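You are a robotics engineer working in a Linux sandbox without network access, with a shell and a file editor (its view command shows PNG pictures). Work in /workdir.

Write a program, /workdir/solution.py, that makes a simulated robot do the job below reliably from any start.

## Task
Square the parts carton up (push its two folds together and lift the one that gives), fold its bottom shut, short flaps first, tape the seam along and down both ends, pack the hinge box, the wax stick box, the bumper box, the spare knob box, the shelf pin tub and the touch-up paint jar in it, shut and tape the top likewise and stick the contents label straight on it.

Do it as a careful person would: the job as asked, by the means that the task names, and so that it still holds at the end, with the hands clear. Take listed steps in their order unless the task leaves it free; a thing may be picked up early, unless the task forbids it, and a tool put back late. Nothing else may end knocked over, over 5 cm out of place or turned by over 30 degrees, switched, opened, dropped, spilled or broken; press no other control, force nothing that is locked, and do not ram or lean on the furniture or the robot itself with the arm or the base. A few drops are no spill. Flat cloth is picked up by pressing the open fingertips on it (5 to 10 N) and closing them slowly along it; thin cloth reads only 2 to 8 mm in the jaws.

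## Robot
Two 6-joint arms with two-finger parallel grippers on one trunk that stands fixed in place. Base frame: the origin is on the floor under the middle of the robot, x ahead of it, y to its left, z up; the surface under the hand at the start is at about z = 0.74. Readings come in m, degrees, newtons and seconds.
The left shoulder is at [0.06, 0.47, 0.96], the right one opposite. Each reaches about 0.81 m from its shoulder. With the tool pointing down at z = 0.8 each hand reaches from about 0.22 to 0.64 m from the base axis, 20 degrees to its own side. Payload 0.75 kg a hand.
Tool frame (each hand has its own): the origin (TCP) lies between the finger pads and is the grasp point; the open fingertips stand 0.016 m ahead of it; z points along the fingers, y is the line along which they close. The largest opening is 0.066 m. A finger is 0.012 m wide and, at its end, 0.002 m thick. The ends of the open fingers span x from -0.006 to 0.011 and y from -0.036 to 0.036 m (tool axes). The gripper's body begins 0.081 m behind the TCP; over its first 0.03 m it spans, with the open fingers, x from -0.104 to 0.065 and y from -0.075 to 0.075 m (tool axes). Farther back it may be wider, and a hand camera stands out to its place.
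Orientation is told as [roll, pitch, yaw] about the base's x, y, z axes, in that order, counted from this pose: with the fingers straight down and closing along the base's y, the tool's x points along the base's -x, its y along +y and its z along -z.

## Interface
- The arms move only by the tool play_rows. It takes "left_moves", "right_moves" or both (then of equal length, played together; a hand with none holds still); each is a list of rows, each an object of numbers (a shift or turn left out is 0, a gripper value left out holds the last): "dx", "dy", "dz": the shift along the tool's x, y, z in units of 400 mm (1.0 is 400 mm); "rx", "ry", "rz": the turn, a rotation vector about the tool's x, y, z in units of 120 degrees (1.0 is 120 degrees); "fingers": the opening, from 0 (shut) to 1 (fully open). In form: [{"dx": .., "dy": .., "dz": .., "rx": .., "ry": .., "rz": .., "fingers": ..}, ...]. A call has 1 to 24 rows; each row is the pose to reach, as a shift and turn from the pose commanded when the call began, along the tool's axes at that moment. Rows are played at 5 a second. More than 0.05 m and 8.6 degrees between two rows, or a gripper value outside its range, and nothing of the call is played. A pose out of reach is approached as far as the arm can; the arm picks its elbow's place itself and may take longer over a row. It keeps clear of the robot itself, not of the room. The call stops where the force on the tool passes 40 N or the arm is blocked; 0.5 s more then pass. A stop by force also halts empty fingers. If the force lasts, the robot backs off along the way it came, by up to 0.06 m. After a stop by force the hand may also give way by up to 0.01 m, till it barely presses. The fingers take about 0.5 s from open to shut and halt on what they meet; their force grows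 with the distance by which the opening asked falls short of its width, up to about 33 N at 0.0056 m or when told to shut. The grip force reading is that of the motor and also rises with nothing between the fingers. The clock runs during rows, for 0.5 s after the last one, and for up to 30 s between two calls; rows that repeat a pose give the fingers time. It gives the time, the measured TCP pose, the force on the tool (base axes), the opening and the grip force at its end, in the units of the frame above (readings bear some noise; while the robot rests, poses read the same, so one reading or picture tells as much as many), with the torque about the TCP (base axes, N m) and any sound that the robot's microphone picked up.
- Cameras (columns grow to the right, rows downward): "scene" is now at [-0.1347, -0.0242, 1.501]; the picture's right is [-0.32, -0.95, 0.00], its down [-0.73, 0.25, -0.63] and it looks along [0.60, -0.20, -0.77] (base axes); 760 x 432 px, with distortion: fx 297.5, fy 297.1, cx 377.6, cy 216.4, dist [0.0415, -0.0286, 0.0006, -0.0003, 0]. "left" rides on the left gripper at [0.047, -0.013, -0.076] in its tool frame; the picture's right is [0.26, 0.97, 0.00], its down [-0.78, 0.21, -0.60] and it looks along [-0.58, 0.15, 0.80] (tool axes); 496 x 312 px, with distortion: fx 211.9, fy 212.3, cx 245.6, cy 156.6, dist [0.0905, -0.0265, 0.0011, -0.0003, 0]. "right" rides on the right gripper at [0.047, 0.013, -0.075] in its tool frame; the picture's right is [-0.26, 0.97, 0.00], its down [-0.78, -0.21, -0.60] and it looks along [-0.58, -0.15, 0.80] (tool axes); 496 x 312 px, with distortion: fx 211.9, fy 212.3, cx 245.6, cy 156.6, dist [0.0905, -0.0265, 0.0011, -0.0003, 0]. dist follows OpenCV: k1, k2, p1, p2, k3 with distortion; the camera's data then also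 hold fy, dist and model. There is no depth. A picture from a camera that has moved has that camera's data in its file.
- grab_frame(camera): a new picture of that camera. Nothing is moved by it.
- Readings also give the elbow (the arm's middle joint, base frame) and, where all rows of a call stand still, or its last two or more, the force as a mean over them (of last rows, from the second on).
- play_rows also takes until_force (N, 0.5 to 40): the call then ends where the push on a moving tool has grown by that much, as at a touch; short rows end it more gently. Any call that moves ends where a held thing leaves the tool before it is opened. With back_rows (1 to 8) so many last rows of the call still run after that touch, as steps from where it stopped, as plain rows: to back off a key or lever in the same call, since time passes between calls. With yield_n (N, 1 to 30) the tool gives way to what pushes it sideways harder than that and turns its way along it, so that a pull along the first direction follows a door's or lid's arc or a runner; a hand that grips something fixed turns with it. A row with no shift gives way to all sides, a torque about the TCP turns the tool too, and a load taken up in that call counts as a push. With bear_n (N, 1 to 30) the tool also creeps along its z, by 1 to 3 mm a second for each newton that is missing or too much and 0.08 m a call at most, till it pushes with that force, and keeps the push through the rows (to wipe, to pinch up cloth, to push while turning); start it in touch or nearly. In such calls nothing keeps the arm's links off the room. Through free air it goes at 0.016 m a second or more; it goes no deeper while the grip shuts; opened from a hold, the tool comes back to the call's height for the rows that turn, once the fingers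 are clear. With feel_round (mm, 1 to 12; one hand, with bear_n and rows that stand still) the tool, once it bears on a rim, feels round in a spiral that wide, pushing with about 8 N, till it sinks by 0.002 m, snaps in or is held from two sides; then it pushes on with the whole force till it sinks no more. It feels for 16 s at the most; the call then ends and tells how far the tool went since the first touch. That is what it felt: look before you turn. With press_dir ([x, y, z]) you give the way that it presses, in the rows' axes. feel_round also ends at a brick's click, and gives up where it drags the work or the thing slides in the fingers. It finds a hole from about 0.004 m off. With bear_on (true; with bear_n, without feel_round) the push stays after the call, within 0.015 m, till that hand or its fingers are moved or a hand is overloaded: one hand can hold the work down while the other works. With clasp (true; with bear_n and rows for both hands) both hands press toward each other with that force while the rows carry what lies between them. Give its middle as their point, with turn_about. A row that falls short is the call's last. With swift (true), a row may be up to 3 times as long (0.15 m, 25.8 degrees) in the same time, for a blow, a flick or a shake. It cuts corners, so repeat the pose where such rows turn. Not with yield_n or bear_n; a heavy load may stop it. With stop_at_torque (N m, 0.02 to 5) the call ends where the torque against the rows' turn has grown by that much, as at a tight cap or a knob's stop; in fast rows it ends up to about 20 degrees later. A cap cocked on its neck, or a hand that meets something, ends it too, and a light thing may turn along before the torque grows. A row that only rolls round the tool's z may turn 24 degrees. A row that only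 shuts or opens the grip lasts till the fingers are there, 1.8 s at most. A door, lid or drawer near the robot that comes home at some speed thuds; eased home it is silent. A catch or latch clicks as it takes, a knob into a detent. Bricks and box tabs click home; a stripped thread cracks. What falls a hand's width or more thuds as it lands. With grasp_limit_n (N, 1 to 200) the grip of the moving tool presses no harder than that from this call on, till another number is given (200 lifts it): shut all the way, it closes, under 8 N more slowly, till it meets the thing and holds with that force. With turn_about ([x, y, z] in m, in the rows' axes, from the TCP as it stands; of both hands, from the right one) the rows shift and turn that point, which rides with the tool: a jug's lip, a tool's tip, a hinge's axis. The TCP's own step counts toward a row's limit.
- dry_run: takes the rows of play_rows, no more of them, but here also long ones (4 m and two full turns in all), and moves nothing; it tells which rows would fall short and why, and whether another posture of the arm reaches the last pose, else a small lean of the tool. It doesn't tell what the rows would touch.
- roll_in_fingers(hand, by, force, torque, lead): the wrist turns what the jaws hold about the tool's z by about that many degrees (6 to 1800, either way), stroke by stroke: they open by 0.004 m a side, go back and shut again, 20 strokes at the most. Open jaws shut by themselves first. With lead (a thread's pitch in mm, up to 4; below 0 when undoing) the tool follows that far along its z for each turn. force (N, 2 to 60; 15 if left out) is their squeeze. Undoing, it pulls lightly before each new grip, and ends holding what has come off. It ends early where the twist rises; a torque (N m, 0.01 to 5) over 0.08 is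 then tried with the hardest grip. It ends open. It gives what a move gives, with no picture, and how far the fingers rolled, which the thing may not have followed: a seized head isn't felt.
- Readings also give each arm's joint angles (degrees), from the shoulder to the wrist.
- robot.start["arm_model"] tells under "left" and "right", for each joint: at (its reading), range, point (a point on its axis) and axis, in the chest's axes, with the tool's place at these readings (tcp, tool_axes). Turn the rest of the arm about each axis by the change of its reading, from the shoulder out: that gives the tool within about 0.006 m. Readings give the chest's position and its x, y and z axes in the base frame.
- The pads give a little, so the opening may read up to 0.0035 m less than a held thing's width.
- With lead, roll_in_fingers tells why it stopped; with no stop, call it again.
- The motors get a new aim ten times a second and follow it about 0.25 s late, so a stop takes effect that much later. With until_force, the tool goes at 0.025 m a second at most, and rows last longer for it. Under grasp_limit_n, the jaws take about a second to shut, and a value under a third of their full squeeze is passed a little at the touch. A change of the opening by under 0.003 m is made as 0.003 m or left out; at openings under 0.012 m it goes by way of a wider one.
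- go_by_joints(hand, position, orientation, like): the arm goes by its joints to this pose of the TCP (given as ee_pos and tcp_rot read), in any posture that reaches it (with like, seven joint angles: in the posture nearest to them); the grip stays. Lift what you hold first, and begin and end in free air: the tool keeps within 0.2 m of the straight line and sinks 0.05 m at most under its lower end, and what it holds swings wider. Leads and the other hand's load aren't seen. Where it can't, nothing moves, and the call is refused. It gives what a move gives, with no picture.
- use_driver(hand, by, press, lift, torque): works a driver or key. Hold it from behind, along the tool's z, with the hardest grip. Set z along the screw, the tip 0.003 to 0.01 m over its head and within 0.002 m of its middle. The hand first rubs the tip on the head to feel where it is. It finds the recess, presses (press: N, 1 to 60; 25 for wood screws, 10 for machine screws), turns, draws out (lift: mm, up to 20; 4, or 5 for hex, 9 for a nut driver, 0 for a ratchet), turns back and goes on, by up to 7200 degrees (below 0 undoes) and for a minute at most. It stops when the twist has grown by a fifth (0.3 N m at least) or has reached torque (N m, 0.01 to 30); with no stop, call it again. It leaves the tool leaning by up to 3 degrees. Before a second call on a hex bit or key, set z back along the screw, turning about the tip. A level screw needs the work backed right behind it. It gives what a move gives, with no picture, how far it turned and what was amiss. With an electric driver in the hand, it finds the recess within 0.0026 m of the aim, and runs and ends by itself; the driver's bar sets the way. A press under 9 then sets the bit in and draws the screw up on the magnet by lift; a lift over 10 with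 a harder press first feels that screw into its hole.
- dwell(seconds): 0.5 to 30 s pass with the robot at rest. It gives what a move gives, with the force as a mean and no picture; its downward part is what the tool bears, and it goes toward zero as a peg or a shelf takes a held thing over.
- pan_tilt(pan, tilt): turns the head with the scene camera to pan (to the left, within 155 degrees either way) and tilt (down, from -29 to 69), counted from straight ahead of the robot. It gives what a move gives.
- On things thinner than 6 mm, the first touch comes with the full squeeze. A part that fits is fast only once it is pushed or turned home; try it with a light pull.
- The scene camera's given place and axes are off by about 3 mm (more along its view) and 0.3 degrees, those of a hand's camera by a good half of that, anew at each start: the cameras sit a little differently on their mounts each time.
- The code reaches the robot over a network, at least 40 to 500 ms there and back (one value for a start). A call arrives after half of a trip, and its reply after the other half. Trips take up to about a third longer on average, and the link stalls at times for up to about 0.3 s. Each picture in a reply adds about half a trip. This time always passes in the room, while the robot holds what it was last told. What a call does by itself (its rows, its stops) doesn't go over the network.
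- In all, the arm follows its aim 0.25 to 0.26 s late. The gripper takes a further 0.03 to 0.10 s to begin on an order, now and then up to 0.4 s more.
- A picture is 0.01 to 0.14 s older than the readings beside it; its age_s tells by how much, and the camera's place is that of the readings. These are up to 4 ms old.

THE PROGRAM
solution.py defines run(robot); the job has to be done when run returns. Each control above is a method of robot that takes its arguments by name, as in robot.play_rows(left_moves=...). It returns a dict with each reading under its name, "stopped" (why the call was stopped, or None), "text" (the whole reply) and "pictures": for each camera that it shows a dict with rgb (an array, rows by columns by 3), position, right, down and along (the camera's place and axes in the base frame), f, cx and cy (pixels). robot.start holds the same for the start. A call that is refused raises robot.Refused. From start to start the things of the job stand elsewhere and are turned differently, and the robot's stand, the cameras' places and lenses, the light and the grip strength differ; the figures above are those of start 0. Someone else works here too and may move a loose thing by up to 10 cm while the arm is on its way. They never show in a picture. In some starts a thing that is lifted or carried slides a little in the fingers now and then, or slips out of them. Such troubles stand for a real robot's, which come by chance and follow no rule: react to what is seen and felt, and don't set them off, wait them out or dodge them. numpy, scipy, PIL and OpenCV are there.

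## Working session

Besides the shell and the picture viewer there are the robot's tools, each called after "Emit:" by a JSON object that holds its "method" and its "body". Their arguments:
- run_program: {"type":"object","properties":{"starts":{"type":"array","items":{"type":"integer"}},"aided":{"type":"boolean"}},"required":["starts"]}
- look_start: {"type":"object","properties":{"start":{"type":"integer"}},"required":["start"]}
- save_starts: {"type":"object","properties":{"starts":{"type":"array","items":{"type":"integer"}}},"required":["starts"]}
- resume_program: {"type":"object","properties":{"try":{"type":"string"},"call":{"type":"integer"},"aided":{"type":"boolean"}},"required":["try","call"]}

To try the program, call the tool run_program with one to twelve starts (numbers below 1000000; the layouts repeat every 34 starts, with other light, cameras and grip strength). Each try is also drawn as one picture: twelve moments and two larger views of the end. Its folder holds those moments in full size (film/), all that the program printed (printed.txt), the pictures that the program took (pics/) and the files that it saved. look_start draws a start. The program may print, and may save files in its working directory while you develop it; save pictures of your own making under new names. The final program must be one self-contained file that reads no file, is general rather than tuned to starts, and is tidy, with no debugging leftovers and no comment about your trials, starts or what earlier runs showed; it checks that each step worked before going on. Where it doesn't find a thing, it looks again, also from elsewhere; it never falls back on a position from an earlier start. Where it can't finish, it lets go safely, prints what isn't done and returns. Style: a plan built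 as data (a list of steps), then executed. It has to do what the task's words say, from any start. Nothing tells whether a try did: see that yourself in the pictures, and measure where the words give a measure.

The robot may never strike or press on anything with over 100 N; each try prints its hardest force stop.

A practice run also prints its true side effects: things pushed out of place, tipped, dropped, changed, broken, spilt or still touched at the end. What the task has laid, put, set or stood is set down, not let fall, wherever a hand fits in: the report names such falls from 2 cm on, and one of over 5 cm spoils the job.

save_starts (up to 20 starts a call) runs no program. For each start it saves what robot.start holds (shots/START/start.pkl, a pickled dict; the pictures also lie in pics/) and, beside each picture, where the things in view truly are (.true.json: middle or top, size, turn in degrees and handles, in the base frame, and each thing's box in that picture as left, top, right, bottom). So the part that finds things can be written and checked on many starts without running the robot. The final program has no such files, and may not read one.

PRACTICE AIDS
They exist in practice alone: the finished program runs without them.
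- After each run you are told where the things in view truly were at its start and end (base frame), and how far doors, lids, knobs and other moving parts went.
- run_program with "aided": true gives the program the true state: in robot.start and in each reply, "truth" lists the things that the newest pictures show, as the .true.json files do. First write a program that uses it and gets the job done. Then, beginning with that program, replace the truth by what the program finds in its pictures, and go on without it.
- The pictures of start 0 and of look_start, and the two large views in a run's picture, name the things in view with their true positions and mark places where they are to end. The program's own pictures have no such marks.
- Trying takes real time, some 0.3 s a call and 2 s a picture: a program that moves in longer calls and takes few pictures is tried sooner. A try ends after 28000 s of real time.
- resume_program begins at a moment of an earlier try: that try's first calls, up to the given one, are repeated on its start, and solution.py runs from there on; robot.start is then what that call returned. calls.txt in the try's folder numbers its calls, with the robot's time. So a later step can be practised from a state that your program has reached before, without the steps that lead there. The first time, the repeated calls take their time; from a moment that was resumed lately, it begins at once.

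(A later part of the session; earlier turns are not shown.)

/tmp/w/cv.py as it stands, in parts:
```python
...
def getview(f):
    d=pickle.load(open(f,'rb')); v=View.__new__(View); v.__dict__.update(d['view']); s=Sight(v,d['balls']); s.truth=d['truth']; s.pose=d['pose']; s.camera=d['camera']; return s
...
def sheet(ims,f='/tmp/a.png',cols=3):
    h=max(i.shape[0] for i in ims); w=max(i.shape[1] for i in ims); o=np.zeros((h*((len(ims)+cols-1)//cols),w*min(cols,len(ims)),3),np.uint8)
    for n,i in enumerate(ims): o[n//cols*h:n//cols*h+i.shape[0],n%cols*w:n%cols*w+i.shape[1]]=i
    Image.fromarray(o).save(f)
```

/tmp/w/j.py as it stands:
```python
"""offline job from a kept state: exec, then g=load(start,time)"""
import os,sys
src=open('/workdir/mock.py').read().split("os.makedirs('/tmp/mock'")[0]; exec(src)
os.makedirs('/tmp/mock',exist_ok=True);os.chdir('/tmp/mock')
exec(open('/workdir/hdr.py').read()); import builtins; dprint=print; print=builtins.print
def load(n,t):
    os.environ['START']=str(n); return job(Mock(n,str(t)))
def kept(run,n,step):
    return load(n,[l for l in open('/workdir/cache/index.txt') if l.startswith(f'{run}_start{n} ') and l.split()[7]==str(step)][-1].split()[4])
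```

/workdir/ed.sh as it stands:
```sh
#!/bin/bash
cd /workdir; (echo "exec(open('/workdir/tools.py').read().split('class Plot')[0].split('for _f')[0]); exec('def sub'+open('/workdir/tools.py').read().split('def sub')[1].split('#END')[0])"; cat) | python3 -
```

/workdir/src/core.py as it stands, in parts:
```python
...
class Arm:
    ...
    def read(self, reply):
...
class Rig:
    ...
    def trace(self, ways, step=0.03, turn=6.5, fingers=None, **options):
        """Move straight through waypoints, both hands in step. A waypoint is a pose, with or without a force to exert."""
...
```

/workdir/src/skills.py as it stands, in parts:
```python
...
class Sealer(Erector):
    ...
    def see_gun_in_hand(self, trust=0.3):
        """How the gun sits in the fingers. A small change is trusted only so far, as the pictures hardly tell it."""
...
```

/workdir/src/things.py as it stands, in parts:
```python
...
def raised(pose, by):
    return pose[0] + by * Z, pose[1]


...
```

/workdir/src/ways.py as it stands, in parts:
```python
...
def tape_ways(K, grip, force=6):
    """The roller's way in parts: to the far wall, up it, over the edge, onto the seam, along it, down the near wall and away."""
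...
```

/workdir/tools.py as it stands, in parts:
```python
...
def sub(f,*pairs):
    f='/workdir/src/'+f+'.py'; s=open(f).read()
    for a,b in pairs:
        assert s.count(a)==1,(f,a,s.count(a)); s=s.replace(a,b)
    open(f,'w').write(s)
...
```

```bash
cd /workdir && sed -n 150,275p runs/089_start48/log.txt | cut -c1-170 | grep -v '!!'; sed -n 88,94p runs/089_start52/calls.txt | cut -c1-200;  sed -n 156,164p runs/089_start47/calls.txt | cut -c1-300
```

```text
  tilt 10
#337 see tape gun [-1.  2.] -1 [0.86 0.98]
  tilt 10
#340 see tape gun [-2.  1.] -0 [0.81]
  tilt 10
#343 gun r p[ 0.533 -0.716  0.771] e[-2.  0. -1.] dq[-0.  -0.1  0.4 -0.1  0.2 -0.1] F[-6.  3.  1.] o0.046
  gun 0.0233 24.8
#345  r p[ 0.529 -0.71   0.777] e[-4. -0. -8.] dq[-0.1  0.8  0.2 -0.1  0.1  0.3] F[-4.  0. -5.] o0.0221
   true   [0.0525 0.     0.0027] [-0.   0.6 -0. ]
#347  r p[ 0.513 -0.63   0.824] e[-1. -1. -1.] dq[-0.1  0.1  0.   0.1  0.1 -0.2] F[ 0. -1. -1.] o0.0217
   true   [0.0525 0.     0.0034] [ 0.  -0.5 -0. ]
#348  r p[ 0.513 -0.629  0.878] e[-1. -0. -7.] dq[-0.1  0.9 -0.   0.1  0.1 -0.2] F[ 1.  1. -8.] o0.0217
   true   [0.0523 0.     0.0036] [ 0.  -0.2  0. ]
#354 see carton at [ 0.373 -0.127] -62.7 sh 2 fl [87. 47.] err [-2.  1.  1.] -0.2 sh 2.0 true 87 45 47 [0.89]
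#356 see carton at [ 0.374 -0.128] -62.7 sh 2 fl [89. 47.] err [-1.  1.  1.] -0.2 sh 1.3 true 87 87 45 47 [0.85]
#360 press l p[ 0.336 -0.055  0.946] e[-1.  1.  2.] dq[ 0.  -0.5  0.3 -0.4  0.2  0.4] F[ 0. -3. 16.] o0.0647
#360  C[0.297, -0.167, 0.877] y-63 t90 lb=90 fb=90 bb=90 rb=90 lw=90 
#361 see carton at [ 0.373 -0.126] -62.3 sh 3 fl [90. 90.] err [-2.  1.  0.] 0.5 sh 2.3 true 90 90 90 90 [0.92]
  gun grip [0.0509 0.     0.0032] [ 0.   2.1 -0. ] 0.66
   true   [0.0534 0.     0.0025] [ 0.  -0.7 -0. ]
366 r(173,-1,-25) lean -66 e[ 1. -0. -5.] F[ 2.  3. -5.] o0.0217
367 r(163,-2,-55) lean -65 e[-0. -1. -3.] F[-2. -3. -3.] o0.0217
368 r(143,-2,-63) lean -66 e[-0. -1. -3.] F[-2. -0. -3.] o0.0217
370 r(135,-3,-63) lean -66 e[-0. -1. -3.] F[ 6.  0. -5.] o0.0217
   >> 371 ['heard: rip']
371 r(135,-3,-17) lean -64 e[-2. -1. -5.] F[ 4. -2. -6.] o0.0218
372 r(151,-1,16) lean -39 e[ 2.  2. -4.] F[ 1. -0. -7.] o0.0218
373 r(110,1,24) lean 0 e[-0.  2. -3.] F[-2. -2. -8.] o0.0218
   >> 376 ['heard: rip']
376 r(112,-1,14) lean 1 e[-0. -1. -0.] F[-2.  4.  1.] o0.0217
   >> 377 ['heard: rip, rip']
377 r(35,-0,13) lean 6 e[ 0. -1. -1.] F[-1.  1.  0.] o0.0217
#382 press l p[ 0.399 -0.025  0.936] e[-1.  2. -3.] dq[ 0.1  0.1  0.1  0.7  0.3 -0.5] F[-1.  1. 12.] o0.0
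#382  C[0.298, -0.167, 0.876] y-63 t90 lb=90 bb=90 fb=90 rb=90 lw=90 
  gun grip [0.0534 0.     0.0028] [0.  0.6 0. ] 0.64
   true   [0.0537 0.     0.0026] [ 0.  -0.8  0. ]
   >> 385 ['heard: rip, rip, rip']
385 r(-101,-3,12) lean 11 e[ 3. -1. -0.] F[3. 0. 1.] o0.0217
386 r(-110,-4,28) lean 25 e[ 3. -2.  2.] F[ 1.  1. -5.] o0.0217
387 r(-145,-3,22) lean 56 e[ 3. -1.  6.] F[10. -5. -6.] o0.0217
388 r(-145,-2,-8) lean 69 e[ 2. -1.  7.] F[14. -6. -4.] o0.0217
   >> 391 ['heard: rip']
391 r(-134,-3,-19) lean 69 e[  0.   1. -11.] F[-6.  1. -7.] o0.022
392 r(-133,-1,-68) lean 69 e[ 2. -0. -3.] F[-2. -0. -4.] o0.022
393 r(-147,-2,-72) lean 59 e[  1.   1. -10.] F[-5.  3. -8.] o0.022
394 r(-154,-3,-40) lean 42 e[-2.  0. -9.] F[-3.  1. -6.] o0.022
395 r(-161,-2,-14) lean 29 e[-3.  1. -8.] F[-4.  4. -5.] o0.022
396 r(-164,-0,21) lean 19 e[-2.  2. -9.] F[-3.  3. -7.] o0.022
397 r(-164,-1,63) lean 10 e[-4.  2. -8.] F[-2.  3. -6.] o0.022
  tilt 10
   >> 401 ['heard: snap']
  gun grip [0.0514 0.     0.0054] [ 0.  -1.6  0. ] 0.56
   true   [0.0513 0.     0.004 ] [ 0.  -4.7 -0. ]
  tilt 10
#408  r p[ 0.525 -0.709  0.786] e[-4.  2. -0.] dq[ 0.1 -0.3  0.6 -0.2 -0.3 -0.1] F[-10.   5.  -3.] o0.0217
#415 see carton at [ 0.374 -0.127] -62.3 sh 2 fl [90. 90.] [0.93]
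  tape [0.8, 0.8, 0.8, 0.7, 0.7, 0.2, -0.0]
  tape [0.8, 0.2, -0.0, -0.0, -0.0, -0.0, -0.0]
Trouble: the tape does not run along the whole seam and down both ends
#430 see hinge box [1. 3.] 3 [0.75 0.95]
#430 see wax stick box [-1.  0.] 1 [0.79 0.83]
#430 see bumper box [1. 3.] 1 [0.44 0.65]
#430 see spare knob box [-1. -0.] 82 [0.74 0.81]
#430 see shelf pin tub [-2.  1.] 0 [0.81 0.94]
#430 see touch-up paint jar [-2.  2.] 0 [0.83 0.92]
  fallen 0.96 [(0, 12, 0.98), (0, 12, 0.98), (0, 12, 0.98), (-90, 35, 0.83), (-90, 32, 0.75), (90, 22, 0.6)]
#433 see tape gun  [0.96 0.98]
#436 see carton at [ 0.374 -0.127] -62.2 sh 2 fl [90. 90.] [0.96]
#437 see carton at [ 0.374 -0.127] -62.3 sh 2 fl [90. 90.] [0.95]
#438 see carton at [ 0.374 -0.127] -62.4 sh 2 fl [90. 90.] [0.95]
  fallen 0.97 [(0, 12, 0.98), (0, 12, 0.98), (0, 13, 0.95), (-90, 34, 0.85), (-90, 33, 0.81), (90, 22, 0.6)]
#441 see tape gun  [0.97 0.98]
#442 see tape gun  [0.87 0.98]
  tilt 10
#447 see tape gun [-1.  2.] -2 [0.85 0.98]
  tilt 10
#450 see tape gun [-2.  0.] -1 [0.78]
  tilt 10
#452 gun r p[ 0.531 -0.717  0.772] e[ 2.  2. -0.] dq[ 0.3  0.  -0.   0.1  0.2  0.2] F[-7.  3.  0.] o0.0458
  gun 0.0233 25.0
#454  r p[ 0.526 -0.711  0.78 ] e[-2.  1. -6.] dq[-0.   0.6  0.1  0.2 -0.1  0.2] F[-7.  2. -5.] o0.0218
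   true   [0.0564 0.     0.0036] [ 0.  -0.3  0. ]
#456  r p[ 0.509 -0.631  0.825] e[ 0.  0. -0.] dq[-0.  -0.  -0.2  0.4  0.2 -0.8] F[ 3.  0. -3.] o0.0218
   true   [0.0563 0.     0.0036] [-0.   0.2  0. ]
#457  r p[ 0.508 -0.631  0.879] e[-1.  0. -6.] dq[-0.   0.6 -0.1  0.2  0.3 -0.6] F[ 3. -0. -8.] o0.0218
   true   [0.0567 0.     0.0038] [-0. -0.  0.]
#463 see carton at [ 0.374 -0.127] -62.4 sh 3 fl [90. 90.] err [-2.  1.  1.] 0.3 sh 2.1 true 90 90 90 [0.92]
#465 see carton at [ 0.374 -0.127] -62.5 sh 2 fl [90. 90.] err [-2.  1.  1.] 0.2 sh 2.0 true 90 90 90 90 [0.93]
#467 press l p[ 0.335 -0.054  0.946] e[-2.  2.  2.] dq[-0.1 -0.5  0.3  0.2  0.6 -0.3] F[ 2. -3. 21.] o0.0655
#467  C[0.298, -0.169, 0.876] y-63 t90 lb=90 fb=90 bb=90 lw=90 
#468 see carton at [ 0.374 -0.128] -62.4 sh 3 fl [90. 90.] err [-2.  1.  1.] 0.4 sh 2.1 true 90 90 90 [0.95]
  gun grip [0.0574 0.     0.0036] [0.  1.1 0. ] 0.69
   true   [0.0584 0.     0.0035] [ 0.   0.2 -0. ]
473 r(171,-3,-25) lean -65 e[ 0.  0. -2.] F[-2. -2. -3.] o0.0218
474 r(161,-4,-55) lean -65 e[-0. -0. -2.] F[-1. -2. -5.] o0.0218
475 r(141,-3,-65) lean -65 e[ 0.  0. -3.] F[-2. -1. -4.] o0.0218
479 r(137,-6,-64) lean -65 e[ 2. -2. -1.] F[11.  2. -8.] o0.0218
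   >> 480 ['heard: rip']
480 r(136,-8,-29) lean -60 e[-2. -1. -3.] F[  4.  -1. -10.] o0.0226
481 r(155,-6,8) lean -35 e[-1. -0.  0.] F[ 2.  1. -7.] o0.0226
482 r(111,-3,25) lean 1 e[-1.  0.  2.] F[-1. -1. -5.] o0.0218
   >> 483 ['heard: rip']
483 r(110,-2,12) lean 0 e[-0.  1.  2.] F[-0.  6.  5.] o0.0218
   >> 484 ['heard: rip, rip']
484 r(35,-4,12) lean 6 e[2. 0. 1.] F[-2.  2.  1.] o0.0218
#489 press l p[ 0.4   -0.028  0.936] e[-1.  1. -3.] dq[ 0.  -0.1  0.4  0.2 -0.  -0.4] F[-2.  2. 13.] o0.0
#489  C[0.298, -0.169, 0.876] y-62 t90 lb=90 bb=90 fb=90 rb=90 lw=90 
  gun grip [0.0571 0.     0.0032] [-0.   0.9 -0. ] 0.68
   true   [0.0567 0.     0.0032] [-0.   0.4 -0. ]
   >> 492 ['heard: rip, rip, rip']
492 r(-102,-6,12) lean 10 e[3. 0. 1.] F[ 5. -3. -2.] o0.0218
493 r(-113,-6,31) lean 24 e[ 2. -1.  6.] F[ 4. -4. -6.] o0.0218
494 r(-148,-4,21) lean 55 e[ 2. -1.  9.] F[ 7. -3. -5.] o0.0218
495 r(-148,-5,-4) lean 69 e[-0. -1. 12.] F[ 3. -3. -4.] o0.0218
   >> 498 ['heard: rip']
498 r(-134,-6,-22) lean 68 e[ -0.   1. -11.] F[-5. -1. -7.] o0.0222
499 r(-134,-5,-69) lean 68 e[ 1. -0.  1.] F[-11.   3.  -3.] o0.0222
500 r(-146,-4,-77) lean 58 e[  3.   3. -12.] F[-2.  2. -7.] o0.0222
501 r(-155,-2,-43) lean 40 e[  0.   2. -10.] F[ 1.  0. -7.] o0.0222
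502 r(-163,-3,-17) lean 28 e[ -2.   2. -10.] F[ 0.  0. -7.] o0.0222
503 r(-167,-5,19) lean 18 e[-3.  2. -9.] F[-12.   7.  -3.] o0.0222
504 r(-166,-4,59) lean 9 e[ -3.   3. -10.] F[-2.  1. -6.] o0.0222
  tilt 10
88 178.8 s play_rows
89 180.4 s play_rows
90 181.9 s play_rows
91 183.6 s play_rows
92 185.9 s play_rows
93 188.0 s play_rows
94 189.6 s pan_tilt
156 286.6 s play_rows
157 288.2 s play_rows
158 290.1 s play_rows
159 291.6 s go_by_joints
160 293.0 s go_by_joints
161 294.4 s go_by_joints
162 296.9 s play_rows
163 298.3 s play_rows
164 299.6 s play_rows
```

```bash
cd /workdir && cat /tmp/w/cv.py; ls runs/089_start48/views | awk -F'[a-z.]' '$1>=398 && $1<=432 || $1>=505 && $1<=540' | tr '\n' ' '; sed -n 275,290p runs/089_start48/log.txt | cut -c1-150; for f in runs/08[89]_*/log.txt; do echo $f $(awk '/== 11 tape/,/== 12/' $f | grep -E "snap|^[0-9]+ r\(-1[3-6]" | awk '/snap/{printf "SNAP%s ",$2; next}{printf "%s%s ",$1,$2}' | cut -c1-260); done
```

```text
exec(open('/tmp/w/j.py').read())
from PIL import Image
def draw(im,v,P,edges,c=(255,0,255),k=1):
    for a,b in edges:
        px=v.project(np.linspace(P[a],P[b],8))
        if (px>-500).all(): cv2.polylines(im,[(((px+.5)*k-.5)*16).astype(np.int32)],False,c,1,cv2.LINE_AA,4)
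class G: pass
def getview(f):
    d=pickle.load(open(f,'rb')); v=View.__new__(View); v.__dict__.update(d['view']); s=Sight(v,d['balls']); s.truth=d['truth']; s.pose=d['pose']; s.camera=d['camera']; return s
def truecarton(v):
    g=G(); g.fresh=T=v.truth; c,u,a,m,th=box_truth(g,False)
    stance=LYING if abs(a[2])<.5 else ON_FLAPS if c[2]>.84 else UPRIGHT; end='top' if stance==UPRIGHT else 'bottom'
    fl=[np.mean([T[n]['now'] for n in (f'{s} {end} flap' for s in ss) if n in T] or [84]) for ss in (('left','right'),('front','back'))]
    K=Carton(c,azimuth(u),stance,fl); return Carton(c,azimuth(u),stance,fl,(90-th)*np.sign(np.cross(K.up,u)@m))
def crop(v,P,k=4,pad=15):
    px=v.project(P); lo=np.maximum(px.min(0)-pad,0).astype(int); hi=(px.max(0)+pad).astype(int)
    return cv2.resize(v.rgb,None,fx=k,fy=k,interpolation=cv2.INTER_CUBIC),(slice(lo[1]*k,hi[1]*k),slice(lo[0]*k,hi[0]*k))
def dots(im,v,K,k,c):
    w,at,n=edge_points(v,K.points(),K.edges(),K.blocks())
    for p in at: cv2.circle(im,tuple((((p+.5)*k-.5)*16).astype(int).tolist()),16,c,-1,cv2.LINE_AA,4)
def sheet(ims,f='/tmp/a.png',cols=3):
    h=max(i.shape[0] for i in ims); w=max(i.shape[1] for i in ims); o=np.zeros((h*((len(ims)+cols-1)//cols),w*min(cols,len(ims)),3),np.uint8)
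    for n,i in enumerate(ims): o[n//cols*h:n//cols*h+i.shape[0],n%cols*w:n%cols*w+i.shape[1]]=i
    Image.fromarray(o).save(f)
0404r.pkl 0405s.pkl 0415s.pkl 0422r.pkl 0425l.pkl 0430s.pkl 0510r.pkl 0511s.pkl 0521s.pkl 0528r.pkl 0531l.pkl 0535s.pkl 0538s.pkl 0539s.pkl   tilt 10
   >> 507 ['heard: snap']
  gun grip [0.0483 0.     0.0052] [-0.   0.9 -0. ] 0.6
   true   [0.0484 0.     0.0041] [-0.  -0.8  0. ]
  tilt 10
#514  r p[ 0.518 -0.713  0.783] e[-2.  1. -3.] dq[ 0.1  0.3 -0.1 -0.2 -0.7 -0.2] F[-13.   5.  -4.] o0.0218
   !! call 517 gap 137 margin 3
#521 see carton at [ 0.374 -0.129] -62.1 sh 2 fl [90. 90.] [0.97]
  tape [0.8, 0.8, 0.8, 0.8, 0.8, 0.2, -0.0]
  tape [0.8, 0.8, 0.8, 0.2, -0.0, -0.0, -0.0]
KEEP 11 tape the bottom time 996.0 n 531
== 12 put the tape gun back t=996 real 1050
  fallen 0.97 [(0, 12, 0.98), (0, 12, 0.98), (0, 12, 0.98), (-90, 34, 0.85), (-90, 32, 0.77), (180, 14, 0.6)]
#535 see tape gun  [0.97 0.98]
KEEP 12 put the tape gun back time 1003.8 n 535
== 13 turn the carton over t=1004 real 1057
runs/088_start34/log.txt 414r(-149,-1,18) 415r(-149,1,-9) 418r(-137,2,-18) 419r(-139,2,-69) 420r(-148,3,-73) 421r(-159,2,-41) 422r(-164,1,-15) 423r(-165,2,23) SNAP424 424r(-166,4,63)
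runs/088_start35/log.txt 562r(-149,1,18) 563r(-148,-1,-9) 567r(-136,-0,-19) 568r(-137,-3,-70) 569r(-151,-3,-74) 570r(-160,-0,-43) 571r(-165,-0,-16) 572r(-168,-0,22) SNAP573 573r(-164,-0,63)
runs/088_start36/log.txt 405r(-148,3,21) 406r(-147,2,-8) 409r(-137,0,-20) 410r(-137,2,-68) 411r(-146,4,-73) 412r(-158,1,-43) 413r(-163,2,-16) 414r(-166,2,20) SNAP415 415r(-165,4,62)
runs/088_start37/log.txt 391r(-16,9,12)
runs/088_start38/log.txt 400r(-149,-0,17) 401r(-147,0,-11) 403r(-134,3,-20) 404r(-133,2,-66) 405r(-149,1,-74) 406r(-158,2,-42) 407r(-162,2,-16) 408r(-163,2,22) SNAP409 409r(-163,4,63)
runs/088_start39/log.txt
runs/088_start40/log.txt 413r(-146,1,19) 414r(-144,4,-8) 417r(-133,3,-19) 418r(-133,3,-70) 419r(-147,2,-74) 420r(-153,3,-40) 421r(-161,3,-15) 422r(-165,2,21) SNAP423 423r(-167,3,63)
runs/088_start41/log.txt 359r(-150,6,19) 360r(-149,6,-9) 363r(-138,5,-20) 364r(-136,5,-66) 365r(-148,5,-70) 366r(-157,4,-41) 367r(-163,4,-13) 368r(-166,5,22) SNAP369 369r(-165,6,64)
runs/088_start43/log.txt 373r(-150,2,20) 374r(-148,1,-6) 377r(-136,2,-21) 378r(-135,2,-67) 379r(-148,0,-73) 380r(-158,0,-43) 381r(-161,1,-15) 382r(-165,1,19) SNAP383 383r(-166,1,61)
runs/088_start45/log.txt 382r(-149,9,21) 383r(-147,11,-8) 386r(-136,8,-21) 387r(-135,6,-64) 388r(-147,9,-71) 389r(-158,7,-42) 390r(-160,6,-15) 391r(-163,7,21) SNAP392 392r(-163,8,62)
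runs/088_start51/log.txt 401r(-149,25,21) 402r(-149,24,-9) 405r(-134,24,-18) 406r(-134,20,-62) 407r(-147,22,-71) 408r(-154,20,-40) 409r(-158,20,-13) 410r(-163,21,23) 411r(-160,21,62) 501r(-147,7,21) 502r(-148,7,-6) 505r(-138,5,-21) 506r(-138,8,-70) 507r(-146,7,-71) 508r(-155,6,-41) 50
runs/088_start53/log.txt SNAP338 340r(-152,14,19) 341r(-151,14,-10) 344r(-136,13,-21) 345r(-136,12,-71) 346r(-153,13,-75) 347r(-161,14,-42) 348r(-167,13,-14) 350r(-169,16,64) 443r(-152,3,18) 444r(-147,6,-10) 447r(-134,3,-18) 448r(-133,0,-70) 449r(-149,1,-72) 450r(-160,2,-41) 451r(-165
runs/089_start34/log.txt 362r(-148,-2,17) 363r(-147,-2,-12) 366r(-139,1,-21) 367r(-138,0,-67) 368r(-149,1,-73) 369r(-160,2,-41) 370r(-165,3,-15) 371r(-169,3,20) SNAP372 372r(-166,3,62)
runs/089_start39/log.txt 384r(-149,-2,19) 385r(-148,-2,-9) 388r(-137,-4,-21) 389r(-137,-1,-70) 390r(-149,-2,-73) 391r(-160,-1,-43) 392r(-166,-1,-16) SNAP394
runs/089_start42/log.txt 393r(-148,-10,16) 394r(-146,-7,-12) 397r(-133,-2,-20) 398r(-134,-4,-71) 399r(-148,-3,-73) 400r(-155,-5,-44) 401r(-160,-3,-17) 402r(-165,-2,20) SNAP403 403r(-163,-2,60)
runs/089_start43/log.txt 375r(-151,-1,21) 376r(-148,-3,-8) 379r(-136,-2,-20) 380r(-135,-3,-68) 381r(-146,-2,-72) 382r(-154,-2,-41) 383r(-161,-0,-16) 384r(-164,0,20) SNAP385 385r(-163,-1,63)
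runs/089_start44/log.txt 411r(-150,-1,21) 412r(-149,-1,-11) 415r(-138,-1,-23) 416r(-137,-1,-73) 417r(-149,-1,-76) 418r(-161,-1,-46) 419r(-165,-3,-17) SNAP421 421r(-164,2,61)
runs/089_start46/log.txt 383r(-151,-4,17) 384r(-150,-4,-12) 387r(-135,-4,-20) 388r(-135,-5,-68) 389r(-148,-3,-73) 390r(-158,-4,-44) 391r(-162,-5,-16) 392r(-163,-2,20) SNAP393 393r(-167,-5,60)
runs/089_start47/log.txt 367r(-150,0,19) 368r(-148,2,-11) 370r(-135,4,-18) 371r(-134,2,-66) 372r(-148,4,-71) 373r(-158,2,-41) 374r(-161,2,-13) 375r(-165,3,22) SNAP376 376r(-163,5,65)
runs/089_start48/log.txt 387r(-145,-3,22) 388r(-145,-2,-8) 391r(-134,-3,-19) 392r(-133,-1,-68) 393r(-147,-2,-72) 394r(-154,-3,-40) 395r(-161,-2,-14) 396r(-164,-0,21) 397r(-164,-1,63) SNAP401 494r(-148,-4,21) 495r(-148,-5,-4) 498r(-134,-6,-22) 499r(-134,-5,-69) 500r(-146,-4,-77) 501r(-
runs/089_start49/log.txt 378r(-150,-1,24) 379r(-147,-4,-6) 383r(-135,-6,-24) 384r(-134,-3,-72) 385r(-145,-5,-76) 386r(-156,-4,-45) 387r(-161,-1,-20) 388r(-165,-3,16) SNAP389 389r(-166,-2,57)
runs/089_start50/log.txt 438r(-152,-3,18) 439r(-149,-2,-9) 441r(-136,-3,-21) 442r(-135,-3,-67) 443r(-150,-2,-72) 444r(-159,-4,-40) 445r(-166,-1,-14) 446r(-169,-3,20) SNAP447 447r(-169,-3,63)
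runs/089_start51/log.txt 412r(-148,-2,20) 413r(-148,-2,-12) 416r(-137,0,-21) 417r(-136,-0,-66) 418r(-146,-0,-71) 419r(-156,-1,-41) 420r(-159,1,-14) 421r(-162,0,22) SNAP422 422r(-163,0,63)
runs/089_start52/log.txt 429r(-149,-1,19) 430r(-147,-3,-10) 433r(-135,-2,-20) 434r(-135,-0,-68) 435r(-147,-1,-72) 436r(-156,-3,-41) 437r(-161,-2,-15) 438r(-166,-1,21) SNAP439 439r(-166,-1,63)
```

```bash
cd /workdir && for f in runs/089_*/log.txt; do echo $f $(grep -E "^  tape \[" $f | sed 's/  tape //; s/, /,/g; s/0\././g; s/-\.0/0/g' | tr '\n' ' '); done; cat > /tmp/w/t61.py <<'E'
exec(open('/tmp/w/cv.py').read())
d='/workdir/runs/089_start48/views/'
sheet([cv2.resize(getview(d+f+'.pkl').rgb,(744,468)) for f in ('0425l','0531l','0404r','0510r')],cols=2)
E
python3 /tmp/w/t61.py
```

```text
runs/089_start34/log.txt [.7,.8,.8,.8,.8,.1,0] [.8,.8,.8,.8,.8,.2,0] [.7,.7,.7,.7,.7,.9,.8] [.8,.7,.7,.7,.7,.8,.8]
runs/089_start39/log.txt [.8,.8,.7,.8,.8,.3,.0] [.8,.8,.8,.8,.8,.1,0] [.8,.8,.8,.8,.8,.9,.8] [.7,.7,.6,.6,.7,.7,.7]
runs/089_start42/log.txt [.8,.7,.8,.8,.8,.1,.0] [.9,.8,.8,.8,.8,.3,0] [.7,.8,.8,.8,.8,.8,.8] [.7,.7,.7,.7,.7,.8,.7]
runs/089_start43/log.txt [.8,.7,.8,.8,.8,.1,.0] [.8,.8,.8,.8,.8,.1,.0] [.8,.8,.7,.7,.7,.8,.8] [.7,.7,.7,.6,.8,.7,.8]
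runs/089_start44/log.txt [.8,.8,.8,.8,.8,.1,.0] [.9,.8,.8,.8,.8,.2,0] [.7,.8,.7,.8,.7,.8,.8] [.7,.7,.7,.3,.7,.8,.8]
runs/089_start46/log.txt [.8,.8,.7,.8,.8,.1,.0] [.8,.8,.8,.8,.8,.2,0] [.7,.7,.7,.7,.7,.8,.8] [.7,.7,.7,.6,.7,.7,.7]
runs/089_start47/log.txt [.7,.8,.8,.8,.8,.0,.0] [.9,.8,.8,.8,.8,.2,0] [.8,.8,.8,.8,.8,.8,.8] [.7,.7,.7,.7,.7,.7,.8]
runs/089_start48/log.txt [.8,.8,.8,.7,.7,.2,0] [.8,.2,0,0,0,0,0] [.8,.8,.8,.8,.8,.2,0] [.8,.8,.8,.2,0,0,0] [.8,.8,.8,.8,.7,.8,.8] [.6,.5,.4,.4,.3,.2,.8]
runs/089_start49/log.txt [.7,.7,.7,.7,.8,.1,0] [.8,.8,.8,.8,.8,.2,0] [.7,.7,.7,.7,.7,.8,.8] [.6,.6,.6,.6,.7,.6,.6]
runs/089_start50/log.txt [.8,.8,.8,.8,.8,.1,0] [.8,.8,.8,.8,.8,.2,0] [.7,.7,.7,.8,.8,.8,.8] [.7,.7,.7,.6,.7,.7,.7]
runs/089_start51/log.txt [.8,.8,.8,.8,.8,.1,.0] [.8,.8,.8,.8,.8,.2,0] [.7,.7,.7,.8,.7,.8,.8] [.7,.7,.6,.6,.7,.7,.8]
runs/089_start52/log.txt [.8,.8,.8,.8,.8,.3,.0] [.7,.7,.7,.7,.7,.1,0] [.8,.9,.8,.8,.8,.9,.9] [.6,.6,.6,.6,.6,.7,.7]
```

View /tmp/a.png

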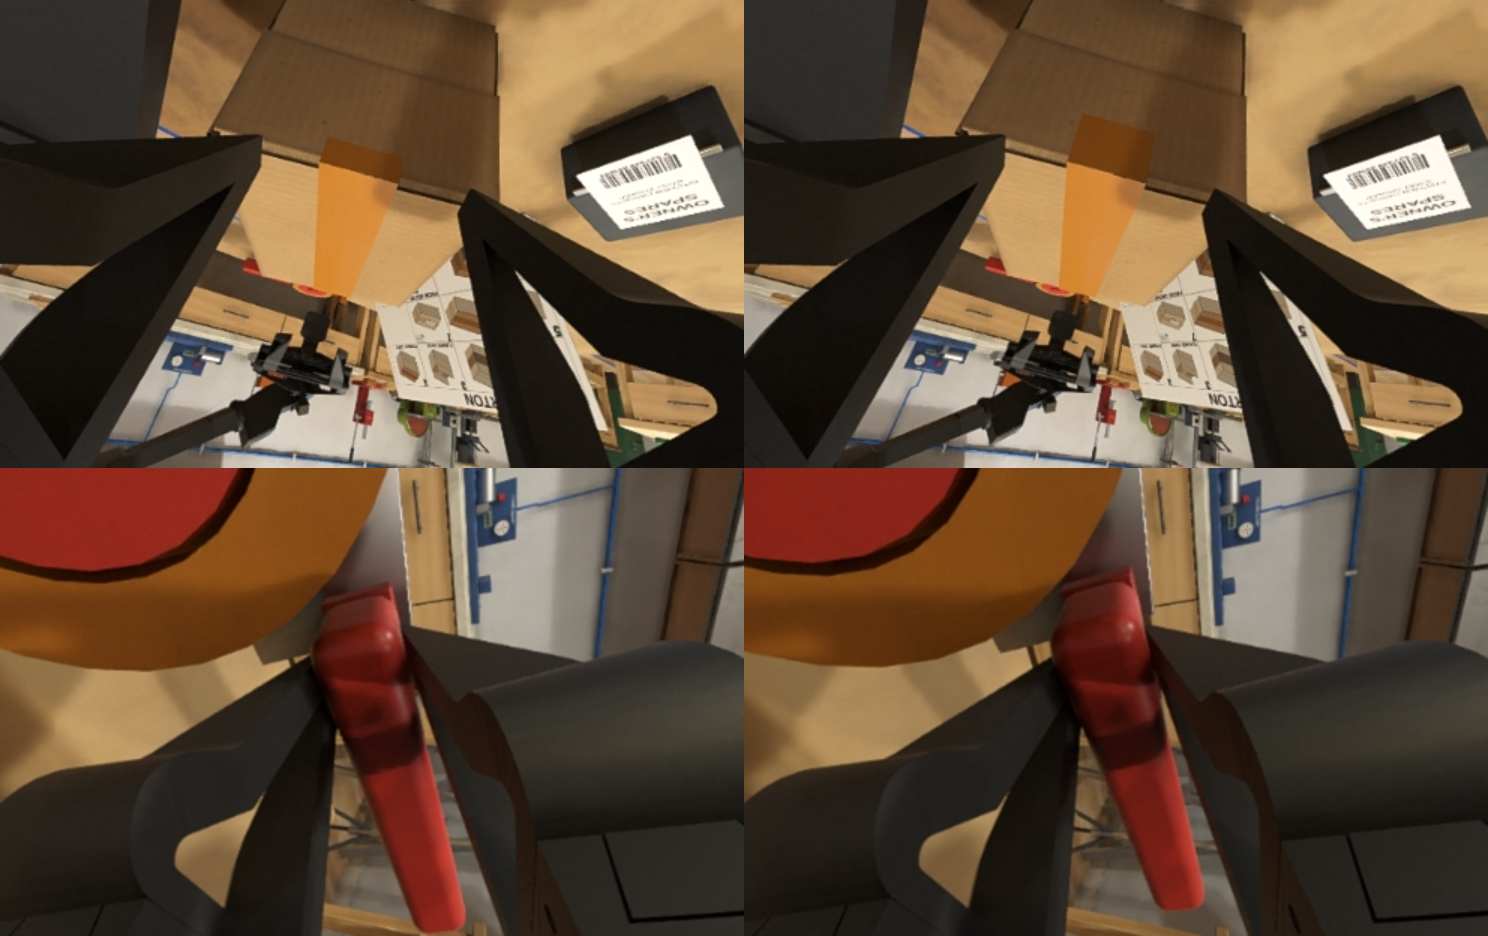

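```bash
cd /workdir && for f in runs/08[89]_*/log.txt; do echo $f $(awk '/== 23/,0' $f | grep -E "label (u|pivot|at)" | sed 's/^#[0-9]* label //; s/ z[-0-9]* / /; s/ tilt.*//; s/  label //' | awk '/pivot/{printf "[P%.1f %.2f] ",$2,$3; next}/^at/{print "AT", $NF; next}{printf "%s,%s,%s ",$1,$2,$3}' | cut -c1-250); done; grep -n "def fit_hanging_label" -A22 src/finding.py; grep -n "^PINCH\|^LABEL_ACROSS" src/*.py
```

```text
runs/088_start34/log.txt u-71,a212,yaw65 u11,a45,yaw-1 [P-1.6 1.00] u-1,a43,yaw-1 u-1,a44,yaw-1 u-2,a44,yaw-1 u-2,a44,yaw-1 u-2,a44,yaw-1 u-2,a44,yaw-1 u-2,a44,yaw-1 u-2,a44,yaw-1 AT -1.0748983096320899
runs/088_start35/log.txt u-150,a246,yaw64 u15,a43,yaw-0 [P-0.5 0.96] u2,a42,yaw-1 u2,a42,yaw-1 u1,a42,yaw-1 u1,a42,yaw-1 u0,a43,yaw-1 u0,a43,yaw-1 u-1,a43,yaw-1 u1,a43,yaw-1 AT -1.1309242947345268
runs/088_start36/log.txt u-80,a186,yaw45 u12,a47,yaw-1 [P-0.7 1.00] u1,a47,yaw-1 u1,a47,yaw-1 u-1,a46,yaw-1 u-1,a46,yaw-1 u-1,a46,yaw-1 u-1,a46,yaw-1 u-1,a46,yaw-1 u-1,a46,yaw-1 AT -0.5503787163872573
runs/088_start37/log.txt
runs/088_start38/log.txt u-23,a191,yaw65 u14,a47,yaw-2 [P-1.3 1.00] u2,a47,yaw-1 u2,a47,yaw-1 u1,a47,yaw-1 u1,a47,yaw-1 u1,a47,yaw-1 u0,a47,yaw-1 u0,a47,yaw-1 u1,a47,yaw-1 AT -0.5763123788190256
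runs/088_start39/log.txt
runs/088_start40/log.txt u-83,a139,yaw61 u13,a47,yaw-1 [P-2.3 0.96] u3,a46,yaw-1 u3,a46,yaw-0 u0,a46,yaw-1 u2,a46,yaw-1 u2,a46,yaw-1 u2,a46,yaw-1 u2,a46,yaw-1 u1,a46,yaw-1 AT -0.2892365706223927
runs/088_start41/log.txt
runs/088_start43/log.txt
runs/088_start45/log.txt u-99,a293,yaw46 u14,a45,yaw-1 [P-1.2 1.00] u4,a46,yaw-0 u3,a48,yaw-0 u2,a47,yaw-0 u2,a47,yaw-0 u2,a47,yaw-0 u2,a47,yaw-0 u2,a47,yaw-0 u2,a47,yaw0 AT -0.13344037382329077
runs/088_start51/log.txt
runs/088_start53/log.txt u-111,a221,yaw71 u15,a45,yaw-0 [P-0.4 0.76] u3,a45,yaw-1 u2,a46,yaw-0 u1,a46,yaw-0 u1,a46,yaw-0 u-16,a46,yaw2 u-20,a46,yaw2 u-24,a47,yaw3 u-0,a46,yaw-1 AT -0.7184141039587999
runs/089_start34/log.txt u-83,a210,yaw62 u12,a42,yaw-2 [P-1.7 0.79] u1,a43,yaw-1 u1,a43,yaw-1 u-1,a44,yaw-1 u-1,a44,yaw-1 u-1,a44,yaw-1 u-3,a44,yaw-1 u-10,a45,yaw-0 u-0,a44,yaw-1 AT -1.5644327768991602
runs/089_start39/log.txt u-96,a159,yaw47 u11,a41,yaw-1 [P-2.8 1.00] u-1,a43,yaw-1 u-0,a44,yaw-1 u-2,a43,yaw-1 u-3,a44,yaw-1 u-3,a44,yaw-0 u-3,a44,yaw-0 u-6,a45,yaw1 u-2,a44,yaw-0 AT -0.3538071879030582
runs/089_start42/log.txt u-85,a222,yaw69 u12,a46,yaw-1 [P-0.3 0.97] u1,a45,yaw-0 u1,a45,yaw-0 u-1,a45,yaw-0 u-1,a45,yaw-0 u-1,a45,yaw-0 u-1,a45,yaw-0 u-1,a45,yaw-0 u-1,a45,yaw-0 AT -0.30102984647551523
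runs/089_start43/log.txt u-133,a285,yaw50 u13,a44,yaw-1 [P-1.3 1.00] u2,a42,yaw-2 u1,a42,yaw-1 u0,a43,yaw-2 u0,a43,yaw-2 u0,a43,yaw-2 u0,a43,yaw-1 u0,a43,yaw-1 u1,a42,yaw-1 AT -1.7281083061729063
runs/089_start44/log.txt u-102,a258,yaw45 u13,a45,yaw-1 [P-3.0 0.80] u3,a46,yaw2 u2,a46,yaw2 u1,a47,yaw2 u1,a47,yaw2 u1,a47,yaw2 u-2,a47,yaw3 u-5,a48,yaw3 u0,a46,yaw2 AT 2.8675578656293226
runs/089_start46/log.txt u-127,a240,yaw63 u15,a46,yaw-2 [P-1.4 1.00] u3,a44,yaw-1 u3,a45,yaw-1 u2,a45,yaw-1 u2,a45,yaw-1 u2,a45,yaw-1 u2,a45,yaw-1 u1,a46,yaw-1 u1,a45,yaw-1 AT -0.38323559505592186
runs/089_start47/log.txt u-76,a193,yaw63 u13,a48,yaw0 [P-1.4 0.85] u2,a47,yaw-1 u1,a48,yaw0 u0,a48,yaw0 u0,a48,yaw0 u0,a48,yaw0 u-3,a49,yaw1 u-4,a49,yaw1 u0,a48,yaw0 AT 0.049491889366251485
runs/089_start48/log.txt u-120,a231,yaw58 u14,a45,yaw-2 [P-3.1 0.83] u4,a47,yaw2 u4,a47,yaw3 u1,a47,yaw3 u1,a47,yaw3 u1,a47,yaw3 u1,a47,yaw3 u1,a47,yaw3 u2,a47,yaw3 AT 2.6402642289923435
runs/089_start49/log.txt u-177,a246,yaw63 u15,a45,yaw-1 [P-1.5 0.79] u2,a46,yaw-1 u2,a46,yaw0 u0,a46,yaw0 u0,a46,yaw0 u-6,a47,yaw0 u-6,a47,yaw0 u-6,a47,yaw0 u0,a46,yaw-1 AT -0.5118594927998075
runs/089_start50/log.txt
runs/089_start51/log.txt u-77,a213,yaw73 u12,a46,yaw-1 [P-0.8 1.00] u2,a45,yaw-1 u1,a46,yaw-1 u-1,a45,yaw-1 u-1,a45,yaw-1 u-1,a45,yaw-1 u-2,a46,yaw-1 u-2,a46,yaw-1 u-1,a46,yaw-1 AT -0.3284992217991274
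runs/089_start52/log.txt u15,a167,yaw56 u15,a44,yaw-1 [P-0.3 1.00] u3,a44,yaw-1 u3,a44,yaw-1 u2,a45,yaw-1 u1,a44,yaw-1 u0,a45,yaw-1 u0,a45,yaw-1 u0,a45,yaw-1 u1,a45,yaw-1 AT -0.4914318589549538
88:def fit_hanging_label(pinch, axes, view):
89-    """How far the label has pivoted from these axes between the fingertips at pinch, and how well it fits. It droops and twists."""
90-    def sheet(x):
91-        thirds = [LABEL[0] / 3 * rot(Y, slope) @ X for slope in x[5:]]
92-        spine = np.cumsum([-LABEL[0] / 2 * X] + thirds, 0)
93-        points = np.vstack([spine + LABEL[1] / 2 * Y, spine[::-1] - LABEL[1] / 2 * Y]) - PINCH
94-        return pinch + x[:3] + points @ (axes @ rot(Z, x[3] - 4) @ rot(X, x[4] + 13)).T
95-
96-    edges, spread = [("white", [(k, (k + 1) % 8) for k in range(8)])], vec(0.005, 0.005, 0.003, 10, 8, 5, 5, 5)
97-    x, share = max((fit_shape(sheet, lambda view, points: edges, [0, 0, 0, pivot, 0, 7, 25, 31], spread, [view], (0.012, 0.006, 0.003))
98-                    for pivot in (0, -12, 12, -25, 25)), key=lambda fit: fit[1])
99-    return x[3], share
100-
101-
102-def find_card(view, mark):
103-    """The instruction card that stands behind the marked place, as a block that begins at its lower edge."""
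104-    xs, ys = grid(mark + vec(0.17, -0.3, 0), mark + vec(0.4, 0.45, 0), 0.004)
105-    edge = np.linspace(-0.2 * Y, 0.2 * Y, 40)
106-    x, score = match(view.top_view(view.tint("white"), xs, ys, TABLE), xs, ys, np.vstack([edge + 0.006 * X, edge + 0.014 * X]),
107-                     np.vstack([edge - 0.008 * X, edge - 0.02 * X, 1.2 * edge[[0, 1, 2, -3, -2, -1]] + 0.006 * X]), range(-27, 28, 3))
108-    if score < 0.25:
109-        return block(mark + vec(0.28, 0.05, 0.13), (0.2, 0.56, 0.26))
110-    return block(vec(*x[:2], TABLE + 0.13) + 0.1 * heading(x[2]), (0.2, 0.44, 0.26), rot(Z, x[2]))
src/things.py:78:PINCH = vec(-0.047, 0.013, 0)
```

```bash
cd /workdir && ./ed.sh <<'E'
sub('skills',("abs(pivot) > 3 else","abs(pivot) > 4 else"),
('''    def set_down(self, hand, item, grip):''','''    def lower(self, hand, pose):
        """Set what the hand holds down at the pose; after a stop the arm may have backed off, so it goes down again, less far."""
        if not any(self.go(hand, *raised(pose, up), step=0.007) for up in (0, 0.004, 0.009)):
            self.go(hand, *raised(pose, 0.016), step=0.007)

    def set_down(self, hand, item, grip):'''),
("        self.go(hand, *raised(at, -0.002), step=0.008)\n","        self.lower(hand, raised(at, -0.002))\n"),
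('''        self.trace({L: way[3:]}, step=0.006)
''','''        if not self.trace({L: way[3:]}, step=0.006):
            self.lower(L, way[-1])
'''),
('''    jammed = gun_home = taped = None
''','''    jammed = gun_home = taped = None
    tape_force = 6
'''),
("        for force in (6, 11):","        for force in (self.tape_force, 11):"),
("tape_ways(K, self.see_gun_in_hand())[4:]","tape_ways(K, self.see_gun_in_hand(), self.tape_force)[4:]"),
('''                self.taped = None
                raise''','''                self.taped, self.tape_force = None, min(self.tape_force + 1.5, 9)
                raise'''))
sub('ways',("twist / 2, (5, 0)), (-0.134, -tail - 0.003, end, twist, (5, 0)), (-0.147, -tail, end - 10, twist),\n              (-0.153","twist / 2, (force - 1, 0)), (-0.134, -tail - 0.003, end, twist, (force - 1, 0)),\n              (-0.147, -tail, end - 10, twist), (-0.153"))
E
python3 lint.py; grep -E "^(089_start50|088_start36|088_start45|088_start40) .* 22 put" cache/index.txt; for s in 089_start50 088_start36 088_start45; do t=$(grep -E "^$s .* 22 put" cache/index.txt | awk '{print $5}'); grep " $t s" runs/$s/calls.txt | tail -1; done; cat solution.py | tail -3
```

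```text
no attribute sum return errors(x), {camera: sum(g.sum() > 12 for g, shot in zip(good, shots) if s
lint done
088_start40 start 40 time 1578.1 n 812 22 put the tape gun back
088_start36 start 36 time 1548.6 n 821 22 put the tape gun back
088_start45 start 45 time 1628.4 n 875 22 put the tape gun back
089_start50 start 50 time 1635.2 n 838 22 put the tape gun back
836 1635.2 s dwell
821 1548.6 s grab_frame
872 1628.4 s grab_frame
for _f in ('core','world','cam','calib','vision','carton','things','finding','ways','skills','plan','dev','dev2'): exec(compile(open(f'/workdir/src/{_f}.py').read(),_f,'exec'))
def run(robot): devrun(robot)
```

```bash
cd /workdir && T=30 python3 mock.py 13 559.1 2>&1 | tail -8
```

```text
  tape [1, 1, 1, 1, 1, 1, 1]
== 22 put the tape gun back t=-1 real 19
== 23 lay the label on t=-1 real 19
  turn -40
  label pivot 0 1
== 24 press the label on, straight t=-1 real 20
  label at [ 0.0553 -0.1605  0.    ] 0
mock ok
```

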